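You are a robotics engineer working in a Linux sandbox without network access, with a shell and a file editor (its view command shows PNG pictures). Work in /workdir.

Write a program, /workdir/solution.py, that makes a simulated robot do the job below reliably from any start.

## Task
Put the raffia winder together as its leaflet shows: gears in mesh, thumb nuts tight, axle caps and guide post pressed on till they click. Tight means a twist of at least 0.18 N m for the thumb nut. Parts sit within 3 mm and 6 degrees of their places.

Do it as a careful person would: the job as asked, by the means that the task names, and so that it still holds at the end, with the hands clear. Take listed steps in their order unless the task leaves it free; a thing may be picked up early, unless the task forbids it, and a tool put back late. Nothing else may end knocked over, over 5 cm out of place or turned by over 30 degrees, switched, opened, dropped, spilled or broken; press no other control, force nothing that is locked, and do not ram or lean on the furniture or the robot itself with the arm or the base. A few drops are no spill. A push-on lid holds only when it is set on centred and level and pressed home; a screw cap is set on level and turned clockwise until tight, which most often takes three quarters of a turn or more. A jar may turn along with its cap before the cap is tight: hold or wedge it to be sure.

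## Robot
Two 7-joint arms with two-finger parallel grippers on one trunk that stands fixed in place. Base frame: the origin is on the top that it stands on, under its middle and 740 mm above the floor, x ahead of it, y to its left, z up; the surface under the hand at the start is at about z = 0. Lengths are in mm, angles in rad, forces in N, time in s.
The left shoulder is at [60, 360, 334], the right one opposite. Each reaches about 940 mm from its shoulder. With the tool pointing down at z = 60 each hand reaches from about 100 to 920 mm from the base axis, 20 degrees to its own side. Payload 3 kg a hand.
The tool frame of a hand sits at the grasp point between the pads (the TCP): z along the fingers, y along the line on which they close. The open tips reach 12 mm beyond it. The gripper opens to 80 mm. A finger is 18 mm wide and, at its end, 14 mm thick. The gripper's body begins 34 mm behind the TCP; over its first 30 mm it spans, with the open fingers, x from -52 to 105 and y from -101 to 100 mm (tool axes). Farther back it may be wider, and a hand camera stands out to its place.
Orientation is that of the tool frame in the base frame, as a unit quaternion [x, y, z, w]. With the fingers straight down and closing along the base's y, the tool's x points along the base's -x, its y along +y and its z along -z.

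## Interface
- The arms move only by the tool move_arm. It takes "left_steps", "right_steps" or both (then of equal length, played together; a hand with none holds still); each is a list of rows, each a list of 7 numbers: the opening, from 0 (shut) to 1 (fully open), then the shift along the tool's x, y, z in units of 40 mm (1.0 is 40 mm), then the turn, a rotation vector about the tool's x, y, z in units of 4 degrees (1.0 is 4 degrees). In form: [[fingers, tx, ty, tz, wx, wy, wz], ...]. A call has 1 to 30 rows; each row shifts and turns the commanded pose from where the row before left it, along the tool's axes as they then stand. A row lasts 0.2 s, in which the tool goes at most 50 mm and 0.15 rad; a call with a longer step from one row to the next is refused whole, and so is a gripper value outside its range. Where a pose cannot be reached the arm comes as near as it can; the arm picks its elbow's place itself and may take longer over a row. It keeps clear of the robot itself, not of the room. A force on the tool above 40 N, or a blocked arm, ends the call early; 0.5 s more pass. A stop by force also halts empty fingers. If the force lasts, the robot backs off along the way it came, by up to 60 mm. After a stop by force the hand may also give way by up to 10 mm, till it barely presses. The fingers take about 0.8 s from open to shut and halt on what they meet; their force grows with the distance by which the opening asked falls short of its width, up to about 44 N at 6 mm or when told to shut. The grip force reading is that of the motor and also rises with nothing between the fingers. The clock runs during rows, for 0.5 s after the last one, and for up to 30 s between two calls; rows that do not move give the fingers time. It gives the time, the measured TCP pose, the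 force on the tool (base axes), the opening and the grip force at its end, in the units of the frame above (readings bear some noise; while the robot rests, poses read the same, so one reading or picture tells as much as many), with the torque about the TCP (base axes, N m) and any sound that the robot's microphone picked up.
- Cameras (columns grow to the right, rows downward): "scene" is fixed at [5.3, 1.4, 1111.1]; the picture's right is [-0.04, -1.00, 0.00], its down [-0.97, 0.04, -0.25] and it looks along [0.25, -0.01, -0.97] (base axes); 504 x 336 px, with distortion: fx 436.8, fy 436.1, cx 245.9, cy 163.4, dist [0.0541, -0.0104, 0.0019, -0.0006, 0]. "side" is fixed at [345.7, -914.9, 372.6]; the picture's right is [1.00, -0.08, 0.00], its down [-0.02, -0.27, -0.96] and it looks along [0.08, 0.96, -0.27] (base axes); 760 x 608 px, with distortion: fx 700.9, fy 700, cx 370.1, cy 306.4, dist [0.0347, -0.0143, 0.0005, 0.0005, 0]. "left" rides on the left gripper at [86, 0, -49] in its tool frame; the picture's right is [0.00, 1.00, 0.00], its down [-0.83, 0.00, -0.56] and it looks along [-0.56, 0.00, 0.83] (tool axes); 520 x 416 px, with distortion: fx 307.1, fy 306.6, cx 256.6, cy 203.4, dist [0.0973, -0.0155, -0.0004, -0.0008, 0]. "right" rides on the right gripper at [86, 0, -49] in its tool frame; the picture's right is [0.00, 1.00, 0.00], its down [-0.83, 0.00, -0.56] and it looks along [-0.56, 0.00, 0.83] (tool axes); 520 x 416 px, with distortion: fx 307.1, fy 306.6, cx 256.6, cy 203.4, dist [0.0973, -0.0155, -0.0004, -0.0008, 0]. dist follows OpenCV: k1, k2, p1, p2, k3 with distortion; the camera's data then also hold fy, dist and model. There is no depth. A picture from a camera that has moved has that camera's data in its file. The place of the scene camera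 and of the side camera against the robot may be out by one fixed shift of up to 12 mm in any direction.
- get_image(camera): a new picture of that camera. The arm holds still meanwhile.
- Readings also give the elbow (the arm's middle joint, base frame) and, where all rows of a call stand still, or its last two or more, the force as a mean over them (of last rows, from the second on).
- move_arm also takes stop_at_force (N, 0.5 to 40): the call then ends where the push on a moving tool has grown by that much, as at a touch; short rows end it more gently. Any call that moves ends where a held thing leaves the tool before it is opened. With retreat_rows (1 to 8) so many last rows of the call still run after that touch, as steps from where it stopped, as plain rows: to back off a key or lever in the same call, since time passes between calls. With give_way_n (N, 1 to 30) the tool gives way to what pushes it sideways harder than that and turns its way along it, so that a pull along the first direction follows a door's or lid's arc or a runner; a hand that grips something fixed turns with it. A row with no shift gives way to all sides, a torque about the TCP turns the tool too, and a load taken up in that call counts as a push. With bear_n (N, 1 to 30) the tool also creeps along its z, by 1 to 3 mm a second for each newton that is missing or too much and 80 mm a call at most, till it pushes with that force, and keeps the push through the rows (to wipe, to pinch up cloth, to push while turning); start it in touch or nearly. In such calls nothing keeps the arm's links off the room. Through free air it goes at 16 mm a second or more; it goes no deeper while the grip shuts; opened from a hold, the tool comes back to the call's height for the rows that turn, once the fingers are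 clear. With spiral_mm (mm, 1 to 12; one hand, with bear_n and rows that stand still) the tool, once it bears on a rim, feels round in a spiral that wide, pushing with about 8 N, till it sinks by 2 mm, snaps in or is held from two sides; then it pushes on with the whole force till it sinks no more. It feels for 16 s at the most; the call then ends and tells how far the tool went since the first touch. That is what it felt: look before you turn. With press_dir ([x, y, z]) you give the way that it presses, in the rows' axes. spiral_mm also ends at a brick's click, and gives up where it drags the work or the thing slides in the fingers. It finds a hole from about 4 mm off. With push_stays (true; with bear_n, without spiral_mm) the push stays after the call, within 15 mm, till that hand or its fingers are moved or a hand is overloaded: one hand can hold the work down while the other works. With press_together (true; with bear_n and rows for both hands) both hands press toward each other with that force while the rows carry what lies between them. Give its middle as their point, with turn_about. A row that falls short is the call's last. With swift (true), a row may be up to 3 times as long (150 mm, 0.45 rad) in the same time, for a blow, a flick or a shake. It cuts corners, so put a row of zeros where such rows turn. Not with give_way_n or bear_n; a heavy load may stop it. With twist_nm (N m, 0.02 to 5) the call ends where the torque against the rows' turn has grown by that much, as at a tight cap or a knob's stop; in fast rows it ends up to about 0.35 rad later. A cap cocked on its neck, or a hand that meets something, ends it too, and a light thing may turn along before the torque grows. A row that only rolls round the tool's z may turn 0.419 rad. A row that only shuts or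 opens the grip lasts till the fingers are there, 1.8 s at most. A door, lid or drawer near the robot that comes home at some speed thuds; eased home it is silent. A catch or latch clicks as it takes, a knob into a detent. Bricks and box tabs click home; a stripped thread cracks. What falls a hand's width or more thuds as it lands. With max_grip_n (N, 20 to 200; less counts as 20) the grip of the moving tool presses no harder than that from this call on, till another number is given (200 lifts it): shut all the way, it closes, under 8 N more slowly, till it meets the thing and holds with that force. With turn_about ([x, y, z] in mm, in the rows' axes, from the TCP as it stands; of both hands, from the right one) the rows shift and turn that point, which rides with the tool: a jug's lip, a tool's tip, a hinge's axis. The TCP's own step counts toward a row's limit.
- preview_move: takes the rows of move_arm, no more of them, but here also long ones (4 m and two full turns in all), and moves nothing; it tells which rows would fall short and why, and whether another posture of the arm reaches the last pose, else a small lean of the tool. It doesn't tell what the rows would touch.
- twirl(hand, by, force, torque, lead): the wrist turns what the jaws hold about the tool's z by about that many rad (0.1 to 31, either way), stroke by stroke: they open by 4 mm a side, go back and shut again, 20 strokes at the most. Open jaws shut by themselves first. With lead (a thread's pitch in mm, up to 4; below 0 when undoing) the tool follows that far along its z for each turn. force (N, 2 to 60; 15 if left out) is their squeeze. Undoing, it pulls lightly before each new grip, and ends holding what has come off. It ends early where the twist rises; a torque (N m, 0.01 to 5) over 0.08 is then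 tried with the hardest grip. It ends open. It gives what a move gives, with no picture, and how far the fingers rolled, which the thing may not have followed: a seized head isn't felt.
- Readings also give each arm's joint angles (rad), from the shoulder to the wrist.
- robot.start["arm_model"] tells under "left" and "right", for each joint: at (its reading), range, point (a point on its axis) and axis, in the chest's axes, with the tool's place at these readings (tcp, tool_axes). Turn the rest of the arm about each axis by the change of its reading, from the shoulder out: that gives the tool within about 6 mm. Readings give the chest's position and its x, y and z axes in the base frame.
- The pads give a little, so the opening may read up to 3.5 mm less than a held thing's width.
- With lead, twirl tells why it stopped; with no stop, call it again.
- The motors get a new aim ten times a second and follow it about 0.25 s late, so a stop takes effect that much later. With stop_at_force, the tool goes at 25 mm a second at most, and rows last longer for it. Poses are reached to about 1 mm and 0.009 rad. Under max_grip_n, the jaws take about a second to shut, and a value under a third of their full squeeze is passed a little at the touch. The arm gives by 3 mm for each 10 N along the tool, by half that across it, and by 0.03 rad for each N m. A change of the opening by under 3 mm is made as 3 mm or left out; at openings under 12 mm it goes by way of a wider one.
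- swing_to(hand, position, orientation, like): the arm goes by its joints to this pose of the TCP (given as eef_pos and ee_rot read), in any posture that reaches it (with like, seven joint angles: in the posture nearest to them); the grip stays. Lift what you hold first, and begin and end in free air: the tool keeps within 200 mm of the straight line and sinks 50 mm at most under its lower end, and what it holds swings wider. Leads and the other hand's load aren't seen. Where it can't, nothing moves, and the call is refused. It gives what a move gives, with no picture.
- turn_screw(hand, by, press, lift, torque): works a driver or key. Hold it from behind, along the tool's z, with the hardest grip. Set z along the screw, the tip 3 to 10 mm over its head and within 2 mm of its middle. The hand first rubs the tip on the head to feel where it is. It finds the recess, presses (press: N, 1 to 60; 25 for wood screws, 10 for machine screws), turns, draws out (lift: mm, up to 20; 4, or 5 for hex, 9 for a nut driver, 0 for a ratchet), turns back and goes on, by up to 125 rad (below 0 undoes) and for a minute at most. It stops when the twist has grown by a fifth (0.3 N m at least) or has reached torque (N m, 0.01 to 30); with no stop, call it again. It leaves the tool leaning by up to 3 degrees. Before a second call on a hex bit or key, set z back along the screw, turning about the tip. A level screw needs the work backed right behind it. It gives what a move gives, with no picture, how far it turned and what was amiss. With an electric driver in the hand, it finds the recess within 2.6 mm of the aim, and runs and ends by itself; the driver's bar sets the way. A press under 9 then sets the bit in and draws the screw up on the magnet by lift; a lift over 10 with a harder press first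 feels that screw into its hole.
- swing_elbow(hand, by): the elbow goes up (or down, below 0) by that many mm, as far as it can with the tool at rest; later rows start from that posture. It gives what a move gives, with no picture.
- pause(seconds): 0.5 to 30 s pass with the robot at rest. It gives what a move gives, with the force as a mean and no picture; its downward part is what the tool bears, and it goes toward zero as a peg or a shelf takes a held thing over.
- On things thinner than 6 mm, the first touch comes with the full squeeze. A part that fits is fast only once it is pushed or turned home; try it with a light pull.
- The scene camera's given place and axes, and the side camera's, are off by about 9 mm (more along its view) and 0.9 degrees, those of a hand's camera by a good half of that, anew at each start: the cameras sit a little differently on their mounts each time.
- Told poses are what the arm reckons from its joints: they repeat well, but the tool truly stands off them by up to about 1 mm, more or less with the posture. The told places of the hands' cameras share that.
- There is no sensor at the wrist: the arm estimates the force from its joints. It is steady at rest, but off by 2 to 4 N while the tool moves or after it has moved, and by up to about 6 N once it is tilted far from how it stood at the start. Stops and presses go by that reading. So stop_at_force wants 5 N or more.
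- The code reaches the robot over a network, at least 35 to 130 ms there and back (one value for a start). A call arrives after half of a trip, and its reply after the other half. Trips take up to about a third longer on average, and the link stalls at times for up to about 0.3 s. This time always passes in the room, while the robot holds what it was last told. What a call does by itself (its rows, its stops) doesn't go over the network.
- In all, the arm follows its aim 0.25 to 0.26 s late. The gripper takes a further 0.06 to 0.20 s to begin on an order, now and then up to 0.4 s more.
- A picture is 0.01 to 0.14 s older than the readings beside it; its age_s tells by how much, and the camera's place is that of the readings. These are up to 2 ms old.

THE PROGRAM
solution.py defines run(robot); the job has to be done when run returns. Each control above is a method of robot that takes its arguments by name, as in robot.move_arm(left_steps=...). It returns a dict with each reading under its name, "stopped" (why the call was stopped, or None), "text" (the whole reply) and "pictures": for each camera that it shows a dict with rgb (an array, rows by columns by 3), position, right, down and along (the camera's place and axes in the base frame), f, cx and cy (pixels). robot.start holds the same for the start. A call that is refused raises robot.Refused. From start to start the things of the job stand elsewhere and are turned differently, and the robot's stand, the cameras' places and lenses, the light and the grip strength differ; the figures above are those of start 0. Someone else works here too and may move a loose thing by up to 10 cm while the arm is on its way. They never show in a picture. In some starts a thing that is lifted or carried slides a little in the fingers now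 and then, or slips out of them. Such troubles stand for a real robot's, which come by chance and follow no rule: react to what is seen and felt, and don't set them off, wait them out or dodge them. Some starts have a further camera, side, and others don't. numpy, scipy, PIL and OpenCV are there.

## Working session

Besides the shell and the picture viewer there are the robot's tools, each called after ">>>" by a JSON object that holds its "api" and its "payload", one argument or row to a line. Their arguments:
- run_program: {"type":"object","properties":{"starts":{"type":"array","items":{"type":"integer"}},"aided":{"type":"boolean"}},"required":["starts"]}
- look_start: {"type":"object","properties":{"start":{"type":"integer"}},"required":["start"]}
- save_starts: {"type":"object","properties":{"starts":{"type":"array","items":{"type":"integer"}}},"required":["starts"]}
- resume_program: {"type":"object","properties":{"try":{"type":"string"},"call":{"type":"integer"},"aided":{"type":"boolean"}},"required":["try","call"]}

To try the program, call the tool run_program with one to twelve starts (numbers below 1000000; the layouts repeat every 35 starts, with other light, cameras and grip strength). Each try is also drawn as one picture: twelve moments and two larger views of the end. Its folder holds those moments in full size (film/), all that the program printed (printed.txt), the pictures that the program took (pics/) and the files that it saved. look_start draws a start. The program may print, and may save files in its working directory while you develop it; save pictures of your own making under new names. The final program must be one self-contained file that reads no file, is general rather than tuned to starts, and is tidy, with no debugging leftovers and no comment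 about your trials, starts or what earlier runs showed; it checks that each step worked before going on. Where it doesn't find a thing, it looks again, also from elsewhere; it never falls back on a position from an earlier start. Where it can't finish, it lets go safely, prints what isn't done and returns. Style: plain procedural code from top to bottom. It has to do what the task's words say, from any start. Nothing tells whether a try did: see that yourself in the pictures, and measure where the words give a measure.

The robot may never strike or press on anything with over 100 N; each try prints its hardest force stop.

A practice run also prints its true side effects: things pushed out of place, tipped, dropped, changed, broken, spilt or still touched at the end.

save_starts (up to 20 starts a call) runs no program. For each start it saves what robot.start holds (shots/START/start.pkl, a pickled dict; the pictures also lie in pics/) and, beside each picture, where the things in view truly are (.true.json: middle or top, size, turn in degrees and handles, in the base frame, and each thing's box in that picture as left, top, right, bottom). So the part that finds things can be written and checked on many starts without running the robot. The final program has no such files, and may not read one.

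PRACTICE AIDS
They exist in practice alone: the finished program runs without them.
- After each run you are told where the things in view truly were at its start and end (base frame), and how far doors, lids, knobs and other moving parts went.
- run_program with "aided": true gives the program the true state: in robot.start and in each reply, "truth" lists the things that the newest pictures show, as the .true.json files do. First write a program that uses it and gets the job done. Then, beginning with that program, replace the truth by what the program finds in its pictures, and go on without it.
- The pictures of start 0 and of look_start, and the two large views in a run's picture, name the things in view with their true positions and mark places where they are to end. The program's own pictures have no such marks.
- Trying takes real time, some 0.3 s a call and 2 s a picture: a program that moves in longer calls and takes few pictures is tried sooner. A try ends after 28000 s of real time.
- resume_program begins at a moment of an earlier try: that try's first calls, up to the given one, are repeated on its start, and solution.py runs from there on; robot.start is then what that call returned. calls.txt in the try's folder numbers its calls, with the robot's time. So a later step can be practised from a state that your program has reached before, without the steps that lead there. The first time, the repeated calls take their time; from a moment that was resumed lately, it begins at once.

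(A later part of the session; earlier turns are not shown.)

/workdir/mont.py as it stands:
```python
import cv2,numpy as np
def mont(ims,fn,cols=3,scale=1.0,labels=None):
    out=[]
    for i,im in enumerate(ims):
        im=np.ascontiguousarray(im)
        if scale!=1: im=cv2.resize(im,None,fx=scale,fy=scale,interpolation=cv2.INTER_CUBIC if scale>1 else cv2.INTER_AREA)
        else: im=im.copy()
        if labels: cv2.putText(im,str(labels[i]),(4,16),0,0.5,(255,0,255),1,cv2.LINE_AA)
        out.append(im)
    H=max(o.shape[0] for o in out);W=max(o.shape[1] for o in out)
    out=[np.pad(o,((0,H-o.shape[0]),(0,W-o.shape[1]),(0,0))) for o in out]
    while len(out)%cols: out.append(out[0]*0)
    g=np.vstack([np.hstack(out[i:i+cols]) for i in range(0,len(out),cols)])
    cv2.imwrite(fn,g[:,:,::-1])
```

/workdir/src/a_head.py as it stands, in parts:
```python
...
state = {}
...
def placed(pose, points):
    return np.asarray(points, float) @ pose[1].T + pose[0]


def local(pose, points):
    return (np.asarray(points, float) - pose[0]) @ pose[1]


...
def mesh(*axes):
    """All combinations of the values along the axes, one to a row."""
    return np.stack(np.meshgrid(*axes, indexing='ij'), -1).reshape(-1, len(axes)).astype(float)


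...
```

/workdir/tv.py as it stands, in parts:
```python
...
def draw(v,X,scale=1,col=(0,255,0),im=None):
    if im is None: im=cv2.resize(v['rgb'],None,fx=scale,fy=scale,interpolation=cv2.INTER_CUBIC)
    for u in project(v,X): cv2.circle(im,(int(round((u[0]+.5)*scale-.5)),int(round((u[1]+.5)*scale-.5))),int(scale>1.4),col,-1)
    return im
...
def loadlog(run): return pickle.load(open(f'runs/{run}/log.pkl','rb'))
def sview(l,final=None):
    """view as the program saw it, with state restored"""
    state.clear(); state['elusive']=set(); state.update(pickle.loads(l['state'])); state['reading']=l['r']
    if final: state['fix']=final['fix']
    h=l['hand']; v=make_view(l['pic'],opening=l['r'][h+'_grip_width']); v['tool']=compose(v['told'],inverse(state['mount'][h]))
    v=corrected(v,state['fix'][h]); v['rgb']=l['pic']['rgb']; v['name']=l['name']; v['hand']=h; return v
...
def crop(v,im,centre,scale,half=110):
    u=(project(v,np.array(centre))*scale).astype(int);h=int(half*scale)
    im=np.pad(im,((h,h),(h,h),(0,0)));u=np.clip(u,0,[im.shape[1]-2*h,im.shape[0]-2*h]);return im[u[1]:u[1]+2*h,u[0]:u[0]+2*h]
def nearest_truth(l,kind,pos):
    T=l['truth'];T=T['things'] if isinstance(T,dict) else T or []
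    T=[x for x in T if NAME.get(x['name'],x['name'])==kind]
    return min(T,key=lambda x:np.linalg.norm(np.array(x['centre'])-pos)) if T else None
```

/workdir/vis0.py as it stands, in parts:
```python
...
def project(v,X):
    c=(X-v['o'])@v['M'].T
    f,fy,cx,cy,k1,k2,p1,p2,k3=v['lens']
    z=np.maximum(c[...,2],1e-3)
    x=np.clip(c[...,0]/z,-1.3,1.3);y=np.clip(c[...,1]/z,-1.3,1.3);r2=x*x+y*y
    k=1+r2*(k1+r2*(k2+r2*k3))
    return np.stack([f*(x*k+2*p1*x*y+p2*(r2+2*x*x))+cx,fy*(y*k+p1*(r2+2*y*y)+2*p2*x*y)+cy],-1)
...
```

View /workdir/v/a.png

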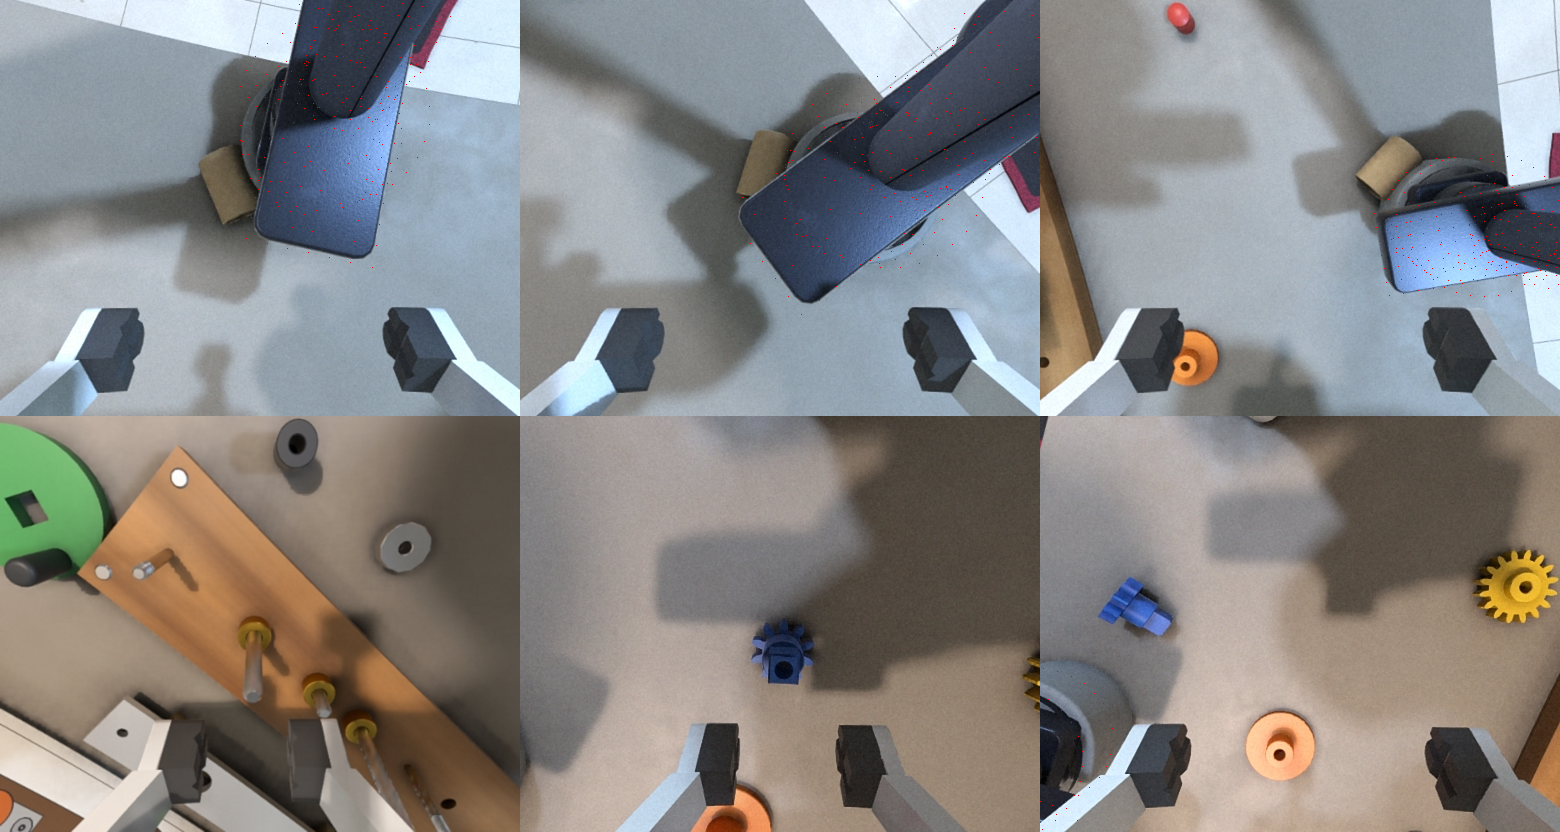

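```bash
cd /workdir; sed -n '/===== 12 reel/,$p' runs/047_start179/dev.txt | grep -v "swing\|ELBOW" | sed 's/row [0-9]* ([a-z]* hand): the //g' | cut -c1-190 | head -70; echo; sed -n '/===== 14/,$p' runs/047_start187/dev.txt | grep -v "swing\|ELBOW" | cut -c1-190 | head -20
```

```text
[380] ===== 12 reel t 840.9
[388] pick reel [286.2 366.7   0.4] l227 y-2 t25 ro0 score 0.79 True w 26.4 err [-0.8 -0.3 -0.4] tilt 0
[390] DROP reel [379.8 270.  259.7] kit [ -5.1 304.9 259.7] 7
[391]   move_ l [380.  269.9 260.2] F [-0.1  0.  -0.5] Mz 0.07 w 42.3 |  | heard: thud
[392] caught False
[392] search ['reel'] []
[528] found []
[528] search ['reel'] []
[533] found [([448.0, 175.0, 28.0], 107, 0.73, 'err [-1.5  0.5  0.5] tilt 107')]
[540]   move_ r [441.  194.1  64.3] F [-0.3  0.9 -0.4] Mz -0.07 w 68.1 | force on the tool changed by as much as was asked; the comma | 
[542] pick reel [448.6 175.7  28.1] r664 y62 t53 ro0 score 0.78 False LEAN 107 w 68.1 err [-0.6  1.2  0.4] tilt 107
[546]   move_ r [440.4 191.3  64.8] F [-1.6  0.4  0.8] Mz 0.14 w 68.1 | force on the tool changed by as much as was asked; the comma | 
[548] pick reel [448.6 175.6  28.2] r664 y62 t45 ro0 score 0.78 False LEAN 107 w 68.1 err [-0.7  1.   0.5] tilt 107
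[552]   move_ r [443.6 187.9  64.7] F [0.  0.7 0.7] Mz -0.17 w 68.1 | force on the tool changed by as much as was asked; the comm | 
[554] pick reel [449.1 175.6  28.2] r664 y62 t35 ro0 score 0.78 False LEAN 107 w 68.1 err [-0.5  0.9  0.5] tilt 107
[558] pick reel [448.1 176.3  28.3] r664 y63 t25 ro0 score 0.78 False LEAN 107 w 68.1 err [2.  3.1 0.6] tilt 107
[561] pick reel [448.8 175.6  28.2] r665 y54 t45 ro0 score 0.8 False LEAN 107 w 68.1 err [-0.4  1.   0.6] tilt 107
[565]   move_ r [444.8 184.   64.7] F [-0.6  0.3  0.7] Mz 0.02 w 68.1 | force on the tool changed by as much as was asked; the comm | 
[567] pick reel [448.5 174.6  28.2] r664 y62 t25 ro0 score 0.8 False LEAN 107 w 68.1 err [-1.9 -0.6  0.5] tilt 107
[571]   move_ r [445.3 181.8  63.6] F [-1.   0.4  1.3] Mz 0.05 w 67.8 | force on the tool changed by as much as was asked; the comm | 
[573] pick reel [448.7 175.1  27.9] r662 y65 t12 ro0 score 0.8 False LEAN 107 w 68.1 err [-1.6 -0.   0.2] tilt 107
[577]   move_ r [445.5 181.4  61.7] F [-0.3  0.5 -0.2] Mz -0.1 w 68.1 | force on the tool changed by as much as was asked; the comma | 
[579] pick reel [448.7 175.1  27.9] r664 y65 t0 ro0 score 0.8 False LEAN 107 w 68.1 err [-1.6 -0.   0.2] tilt 107
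[584] shove True reel
[584] search ['reel'] []
[593] found [([426.0, 203.0, 28.0], 107, 0.73, 'err [-1.1 -0.5  0.8] tilt 107')]
[599] pick spool [478.2 221.8  -0.5] l440 y-27 t0 ro0 score 0.66 True w 51.3 err [ 0.2 -0.2 -0.6] tilt 0
[601] DROP spool [522.4 276.2 108.5] kit [137.5 311.4 108.5] -18
[603] search ['spool'] []
[616] found [([677.0, 279.0, 25.0], 90, 0.54, 'err [-1.8 -1.   0.4] tilt 90')]
[625] pick reel [426.7 204.   28.4] r675 y61 t45 ro0 score 0.8 True LEAN 107 w 54.3 err [-1.   0.2  0.8] tilt 107
[629]   move_ r [197.6  70.5  22.6] F [-0.6 -0.5  1.1] Mz 0.05 w 54.3 | force on the tool changed by as much as was asked; the comma | 
[631] set down True [197.   69.4  98.3] r451 y138 t-28 ro0
[631] search ['reel'] []
[637] found [([184.0, 62.0, 0.0], 0, 0.67, 'err [-1.   0.4 -0.6] tilt 0')]
[643] pick reel [184.3  62.1   0.4] l323 y22 t12 ro0 score 0.81 True w 27.0 err [-0.7  0.1 -0.3] tilt 0
[646] grip 0.56 moved [-0.7 -0.1 -0.3] [-0. -0.  0.] err [-1.4  0.2  0.1] tilt 0
[646] over l514 y6 t12 ro-0 seat [383.8 -37.3  53.8] shift [-1.2  0.   0.3]
[649]   move_ l [384.7 -38.2 125.7] F [0.7 0.2 1.4] Mz 0.13 w 27.0 | force on the tool changed by as much as was asked; the comma | 
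[651]   move_ l [384.2 -37.9 125.7] F [ 0.  -0.7  0.4] Mz 0.09 w 27.0 | force on the tool changed by as much as was asked; the comman | 
[653]   move_ l [384.5 -37.9 125.4] F [-1.   0.4  0.7] Mz -0.16 w 27.0 | force on the tool changed by as much as was asked; the comman | 
[655]   move_ l [384.4 -37.8 124. ] F [-0.8 -0.6  0.7] Mz -0.07 w 27.0 | force on the tool changed by as much as was asked; the comman | 
[657] lowered True 54.1 off [ 0.3 -0.7]
[660] on pin [-0.3 -0.4  1. ] yaw 48.1 match 0.66 err [-1.5 -0.6  0.1] tilt 0
[660] on pin [-0.6 -0.4  4.7] yaw 48.1 match 0.5 err [-1.9 -0.7  3.7] tilt 0
[660] confirm True seat yaw 48.1
[660] ===== 13 core t 1630.0
[666] pick core [256.9 -36.7   0.4] l443 y19 t0 ro0 score 0.8 True w 33.6 err [-1.1  0.3  0.2] tilt 0
[668] DROP core [298.1 -40.1 210. ] kit [-86.1  -5.4 210. ] 32
[669]   move_ l [298.3 -40.5 210. ] F [-1.7 -0.2 -0.8] Mz -0.25 w 49.8 |  | heard: thud
[673] on pin [-0.3  0.3 -2.3] yaw -0.1 match 0.0 err [107.  -15.6  56.4] tilt 0
[673] on pin [ 0.2  0.3 18.3] yaw -0.1 match 0.1 err [107.5 -15.6  77.1] tilt 0
[673] on pin [ 0.2  0.3 18.3] yaw -0.1 match 0.1 err [107.5 -15.6  77.1] tilt 0
[673] stuck False
[673] caught False
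[673] search ['core'] []
[679] found [([277.0, -21.0, 0.0], 0, 0.68, 'err [-0.3  0.3 -0.2] tilt 0')]
[685] pick core [276.3 -21.4   0.5] r403 y-12 t0 ro0 score 0.75 True w 33.9 err [-0.7 -0.4  0.2] tilt 0
[688] grip 0.71 moved [-0.7 -0.1  0.3] [ 0.  -0.1  0. ] err [ 0.2 -0.  -0.9] tilt 0
[688] over r457 y-15 t-0 ro-0 seat [384.9 -37.2  58.8] shift [-0.1  0.1 -0.2]
[693] lowered True 59.7 off [-0.1  0.4]
[696] on pin [-0.2 -0.4  0.8] yaw -15.0 match 0.78 err [-0.3 -0.6  0.4] tilt 0
[696] on pin [-0.2 -0.5  6.2] yaw -15.0 match 0.48 err [-0.3 -0.7  5.8] tilt 0
[696] confirm True seat yaw -15.0
[696] ===== 14 flange t 1696.7
[704] pick flange [411.8 395.8   0.1] l353 y-6 t0 ro0 score 0.84 True w 21.0 err [-0.2 -0.2 -1. ] tilt 0
[706] DROP flange [438.5  78.4 211.3] kit [ 54.  113.4 211.3] 0
[707]   move_ l [438.5  78.4 211.3] F [-1.6  0.7  0.2] Mz 0.0 w 36.0 |  | heard: thud
[708] caught False
[708] search ['flange'] []

[497] ===== 14 flange t 1152.5
[503] pick flange [318.5 359.3   0.2] l260 y-0 t12 ro0 score 0.8 True w 20.7 err [ 1.5  0.3 -0.9] tilt 0
[505] DROP flange [384.8  12.9 210. ] kit [ -0.5  -2.4 210. ] 12
[510] on pin [-0.4  0.7 -2.6] yaw 0.1 match 0.27 err [ 237.9 -148.   103.4] tilt 180
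[510] on pin [-0.4 -0.   5.9] yaw 0.1 match 0.16 err [ 237.9 -148.7  111.9] tilt 180
[510] on pin [-0.3 -0.1  4.9] yaw 0.1 match 0.18 err [ 238.  -148.8  110.8] tilt 180
[510] stuck False
[510] caught False
[510] search ['flange'] []
[538] found [([147.0, 162.0, 16.0], 180, 0.74, 'err [-0.3 -0.4 -0.8] tilt 180')]
[546] pick flange [146.7 162.8  16.6] l218 y-159 t-28 ro-0 score 0.78 True LEAN 180 w 55.0 err [-0.3  0.8 -0.4] tilt 180
[552] set down True [203.8  88.5  73.2] l307 y-13 t62 ro-0
[552] search ['flange'] []
[556] found [([189.0, 123.0, 16.0], 180, 0.79, 'err [-0.5 -0.2 -1. ] tilt 180')]
[562] pick flange [187.3 124.2  16.1] l271 y-149 t-28 ro-0 score 0.79 True LEAN 180 w 54.3 err [-1.7  1.2 -0.9] tilt 180
[567] set down True [203.5  48.7  72.6] l343 y-9 t62 ro0
[567] search ['flange'] []
[571] found [([194.0, 91.0, 16.0], 180, 0.81, '')]
[577] pick flange [193.9  93.   16.3] l302 y-162 t-28 ro-0 score 0.81 True LEAN 180 w 53.5 
[582] set down True [203.2  86.9  72.7] l308 y-13 t62 ro0
```

```bash
cd /workdir; sed -n '/===== 14 fl/,$p' runs/047_start179/dev.txt | grep -v "swing\|ELBOW" | sed 's/row [0-9]* ([a-z]* hand): the //g' | cut -c1-150 | head -40; echo; sed -n '/===== 14/,$p' runs/047_start187/dev.txt | grep -v "swing\|ELBOW" | cut -c1-150 | sed -n 20,50p; echo; grep -h -B0 "LEAN" runs/0[2-4]*/dev.txt | grep True | sed -E 's/^\[[0-9]+\] pick ([a-z ]+) \[.*(LEAN [0-9]+).*/\1 \2/' | sort | uniq -c
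```

```text
[696] ===== 14 flange t 1696.7
[704] pick flange [411.8 395.8   0.1] l353 y-6 t0 ro0 score 0.84 True w 21.0 err [-0.2 -0.2 -1. ] tilt 0
[706] DROP flange [438.5  78.4 211.3] kit [ 54.  113.4 211.3] 0
[707]   move_ l [438.5  78.4 211.3] F [-1.6  0.7  0.2] Mz 0.0 w 36.0 |  | heard: thud
[708] caught False
[708] search ['flange'] []
[712] found [([478.0, 27.0, 16.0], 180, 0.79, 'err [-1.2 -0.6 -1.1] tilt 180')]
[719] pick flange [477.9  27.8  16.1] l534 y-97 t-15 ro0 score 0.79 True LEAN 180 w 54.9 err [-1.1 -0.2 -0.8] tilt 180
[724]   move_ l [393.4 319.3  30.9] F [-0.9 -1.6  1.4] Mz -0.18 w 54.9 | force on the tool changed by as much as was asked; the comman | 
[726] set down True [392.9 319.8  76.1] l335 y7 t62 ro-0
[726] search ['flange'] []
[730] found [([364.0, 317.0, 16.0], 180, 0.68, 'err [-0.9 -0.1 -0.9] tilt 180')]
[737] pick flange [364.5 317.4  16.4] l308 y-142 t-28 ro0 score 0.75 True LEAN 180 w 54.0 err [-0.5  0.4 -0.6] tilt 180
[741]   move_ l [412.4 379.2  30.6] F [-0.4 -1.9 -0.2] Mz -0.07 w 54.0 | force on the tool changed by as much as was asked; the comman | 
[743] set down True [412.5 379.7  75.6] l353 y-4 t62 ro-0
[743] search ['flange'] []
[879] found []
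[879] search ['flange'] []
[1012] found []
[1014] end t 2227.2 cpu 588

[582] set down True [203.2  86.9  72.7] l308 y-13 t62 ro0
[582] search ['flange'] []
[586] found [([189.0, 130.0, 16.0], 180, 0.82, 'err [ 0.4  0.2 -1. ] tilt 180')]
[592] pick flange [187.6 131.6  16.1] l265 y-150 t-28 ro-0 score 0.73 True LEAN 180 w 55.0 err [-1.4  1.6 -0.9] tilt 180
[599] set down True [203.5  66.6  74.1] l327 y-11 t62 ro0
[599] search ['flange'] []
[603] found [([184.0, 104.0, 16.0], 180, 0.8, '')]
[609] pick flange [182.8 105.5  16.1] l286 y-161 t-28 ro-0 score 0.73 True LEAN 180 w 54.0 
[614] set down True [203.8  88.   72.7] l308 y-13 t62 ro0
[614] search ['flange'] []
[707] PREVIEW right hand would fall short: row 21 (row 21: the arm would meet the robot's body; short by 37.0 mm and 0.0 rad; no clear posture reaches
[708] PREVIEW right hand would fall short: row 22 (row 22: the arm would meet the robot's body; short by 14.0 mm and 0.0 rad; no clear posture reaches
[709] PREVIEW right hand would fall short: row 21 (row 21: the arm would meet the robot's body; short by 19.0 mm and 0.0 rad; no clear posture reaches
[710] PREVIEW right hand would fall short: row 21 (row 21: the arm would meet the robot's body; short by 37.0 mm and 0.0 rad; no clear posture reaches
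[711] PREVIEW right hand would fall short: row 22 (row 22: the arm would meet the robot's body; short by 14.0 mm and 0.0 rad; no clear posture reaches
[712] PREVIEW right hand would fall short: row 21 (row 21: the arm would meet the robot's body; short by 19.0 mm and 0.0 rad; no clear posture reaches
[766] found []
[766] search ['flange'] []
[859] PREVIEW right hand would fall short: row 21 (row 21: the arm would meet the robot's body; short by 36.0 mm and 0.0 rad; no clear posture reaches
[860] PREVIEW right hand would fall short: row 22 (row 22: the arm would meet the robot's body; short by 14.0 mm and 0.0 rad; no clear posture reaches
[861] PREVIEW right hand would fall short: row 21 (row 21: the arm would meet the robot's body; short by 20.0 mm and 0.0 rad; no clear posture reaches
[862] PREVIEW right hand would fall short: row 21 (row 21: the arm would meet the robot's body; short by 36.0 mm and 0.0 rad; no clear posture reaches
[863] PREVIEW right hand would fall short: row 22 (row 22: the arm would meet the robot's body; short by 14.0 mm and 0.0 rad; no clear posture reaches
[864] PREVIEW right hand would fall short: row 21 (row 21: the arm would meet the robot's body; short by 20.0 mm and 0.0 rad; no clear posture reaches
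[918] found []
[920] end t 1968.5 cpu 447

     12 bush LEAN 90
      1 cap LEAN 150
      8 cap LEAN 90
      3 core LEAN 90
      7 flange LEAN 180
      1 guard LEAN 6
      1 guard LEAN 9
      1 large gear LEAN 131
      5 middle gear LEAN 180
      2 middle gear LEAN 90
      7 nut LEAN 180
     14 nut LEAN 90
     12 pillar LEAN 90
      2 post LEAN 101
      1 post LEAN 110
      1 post LEAN 65
      1 post LEAN 69
      1 post LEAN 70
      1 post LEAN 73
      1 post LEAN 79
      3 post LEAN 80
      2 post LEAN 81
      4 post LEAN 82
      3 post LEAN 83
      1 post LEAN 84
      2 post LEAN 85
      8 post LEAN 86
     17 post LEAN 87
      1 post LEAN 88
      1 post LEAN 89
      1 post LEAN 90
      1 post LEAN 99
      4 reel LEAN 107
     19 small gear LEAN 109
      1 spool LEAN 90
```

```bash
cd /workdir; export OMP_NUM_THREADS=1 OPENBLAS_NUM_THREADS=1 PYTHONPATH=.:$PYTHONPATH; cat > /tmp/a.py <<'E'
from tv import *
import glob
ims=[]
for r in sorted(glob.glob('runs/047_start*')):
    try: L=loadlog(r[5:])
    except Exception: continue
    best=None
    for l in L[30:]:
        if l['hand']!='left': continue
        S=pickle.loads(l['state']); c=np.array(l['pic']['position']); a=np.array(l['pic']['along'])
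        hit=local(S['kit']['right'],c-a*c[2]/a[2])
        if best is None or hit[1]>best[0]: best=hit[1],l
    if best: 
        print(r,best[0]); v=sview(best[1]); im=v['rgb'].copy()
        for y in (580,700): im=draw(v,placed(state['kit']['right'],mesh(range(-400,391,8),[y],[0])),1,(0,255,0),im)
        ims.append((best[0],im))
ims=[i for _,i in sorted(ims,key=lambda x:-x[0])][:6]
W=np.vstack([np.hstack(ims[i:i+3]) for i in range(0,len(ims),3)])
cv2.imwrite('v/a.png',W[...,::-1])
E
python /tmp/a.py
```

```text
runs/047_start175 468.4573884559702
runs/047_start176 353.3441321434708
runs/047_start177 532.2868109261291
runs/047_start179 432.29560624199166
runs/047_start182 469.9322294526551
runs/047_start184 99.18827939169726
runs/047_start185 421.58275483877577
runs/047_start186 -42.98840552463215
runs/047_start187 422.50819474484393
runs/047_start188 422.63920729669866
runs/047_start190 588.5704653698526
```

View /workdir/v/a.png

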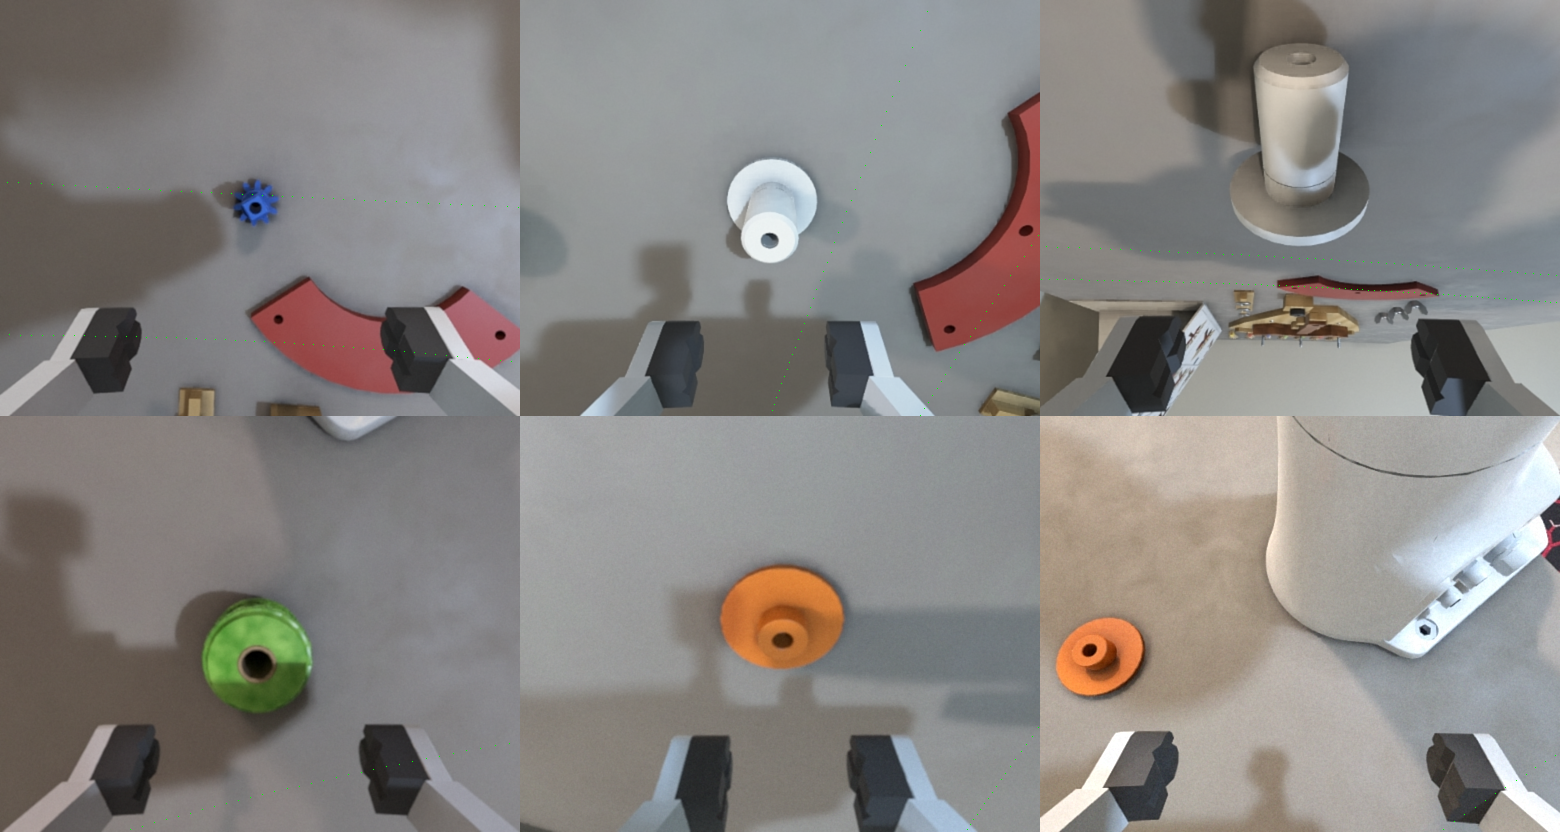

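```bash
cd /workdir; export OMP_NUM_THREADS=1 OPENBLAS_NUM_THREADS=1 PYTHONPATH=.:$PYTHONPATH; cat > /tmp/a.py <<'E'
from tv import *
L=loadlog('047_start179')
ims=[]
for i,l in enumerate(L):
    n=int(l['name'].split()[0])
    if 392<n<600:
        v=sview(l)
        x=nearest_truth(l,'reel',np.zeros(3)); w=nearest_truth(l,'spool',np.zeros(3))
        u=project(v,np.array([440,190,25.]))
        seen=0<u[0]<520 and 0<u[1]<416
        if seen:
            print(i,l['name'],x and (x['centre'],x['tilt']),w and (w['centre']),[(p['kind'],p['pose'][0].round().tolist(),round(float(p['score']),2)) for p in state['loose'] if p['kind'] in('reel','spool')])
            im=cv2.resize(v['rgb'],None,fx=1.5,fy=1.5)
            ims.append(crop(v,im,[440,190,25],1.5,110))
ims=ims[:15]
while len(ims)%5: ims.append(ims[0]*0)
W=np.vstack([np.hstack(ims[i:i+5]) for i in range(0,len(ims),5)])
cv2.imwrite('v/a.png',W[...,::-1])
E
python /tmp/a.py
```

```text
63 396 reel ([438.0, 197.0, 20.0], 107) [476.0, 219.0, 25.0] [('spool', [443.0, 217.0, 0.0], 0.7)]
64 399 reel ([438.0, 197.0, 20.0], 107) [476.0, 219.0, 25.0] [('spool', [474.0, 218.0, -0.0], 0.76)]
65 402 reel ([438.0, 197.0, 20.0], 107) [476.0, 219.0, 25.0] [('spool', [475.0, 219.0, -0.0], 0.76)]
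66 405 reel ([438.0, 197.0, 20.0], 107) [476.0, 219.0, 25.0] [('spool', [475.0, 218.0, -0.0], 0.76)]
67 408 reel ([438.0, 197.0, 20.0], 107) [476.0, 219.0, 25.0] [('spool', [475.0, 218.0, -0.0], 0.76)]
68 411 reel ([438.0, 197.0, 20.0], 107) [476.0, 219.0, 25.0] [('spool', [475.0, 218.0, -0.0], 0.76)]
78 447 reel ([438.0, 197.0, 20.0], 107) [476.0, 219.0, 25.0] [('spool', [475.0, 219.0, -0.0], 0.78)]
90 491 reel ([438.0, 197.0, 20.0], 107) [476.0, 219.0, 25.0] [('spool', [475.0, 219.0, -0.0], 0.78)]
102 533 reel ([438.0, 197.0, 20.0], 107) [476.0, 219.0, 25.0] [('spool', [475.0, 219.0, -0.0], 0.78)]
103 539 reel ([438.0, 197.0, 20.0], 107) [476.0, 219.0, 25.0] [('reel', [448.0, 175.0, 28.0], 0.73)]
104 545 reel ([438.0, 197.0, 20.0], 107) [475.0, 219.0, 25.0] [('reel', [449.0, 176.0, 28.0], 0.78)]
105 551 reel ([438.0, 197.0, 20.0], 107) [476.0, 219.0, 25.0] [('reel', [449.0, 176.0, 28.0], 0.78)]
106 558 reel ([438.0, 197.0, 20.0], 107) [476.0, 219.0, 25.0] [('reel', [449.0, 176.0, 28.0], 0.78)]
107 561 reel ([438.0, 197.0, 20.0], 107) [476.0, 219.0, 25.0] [('reel', [448.0, 176.0, 28.0], 0.78)]
108 564 reel ([438.0, 197.0, 20.0], 107) [476.0, 219.0, 25.0] [('reel', [449.0, 176.0, 28.0], 0.8)]
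109 570 reel ([438.0, 197.0, 20.0], 107) [477.0, 219.0, 25.0] [('reel', [448.0, 175.0, 28.0], 0.8)]
110 576 reel ([438.0, 197.0, 20.0], 107) [477.0, 219.0, 25.0] [('reel', [449.0, 175.0, 28.0], 0.8)]
111 590 reel ([416.0, 226.0, 20.0], 107) [478.0, 222.0, 25.0] []
112 593 reel ([416.0, 226.0, 20.0], 107) [478.0, 222.0, 25.0] [('spool', [477.0, 221.0, -0.0], 0.59), ('reel', [425.0, 202.0, 28.0], 0.49)]
113 596 reel ([416.0, 226.0, 20.0], 107) [478.0, 222.0, 25.0] [('reel', [426.0, 203.0, 28.0], 0.73), ('spool', [477.0, 222.0, -0.0], 0.61)]
```

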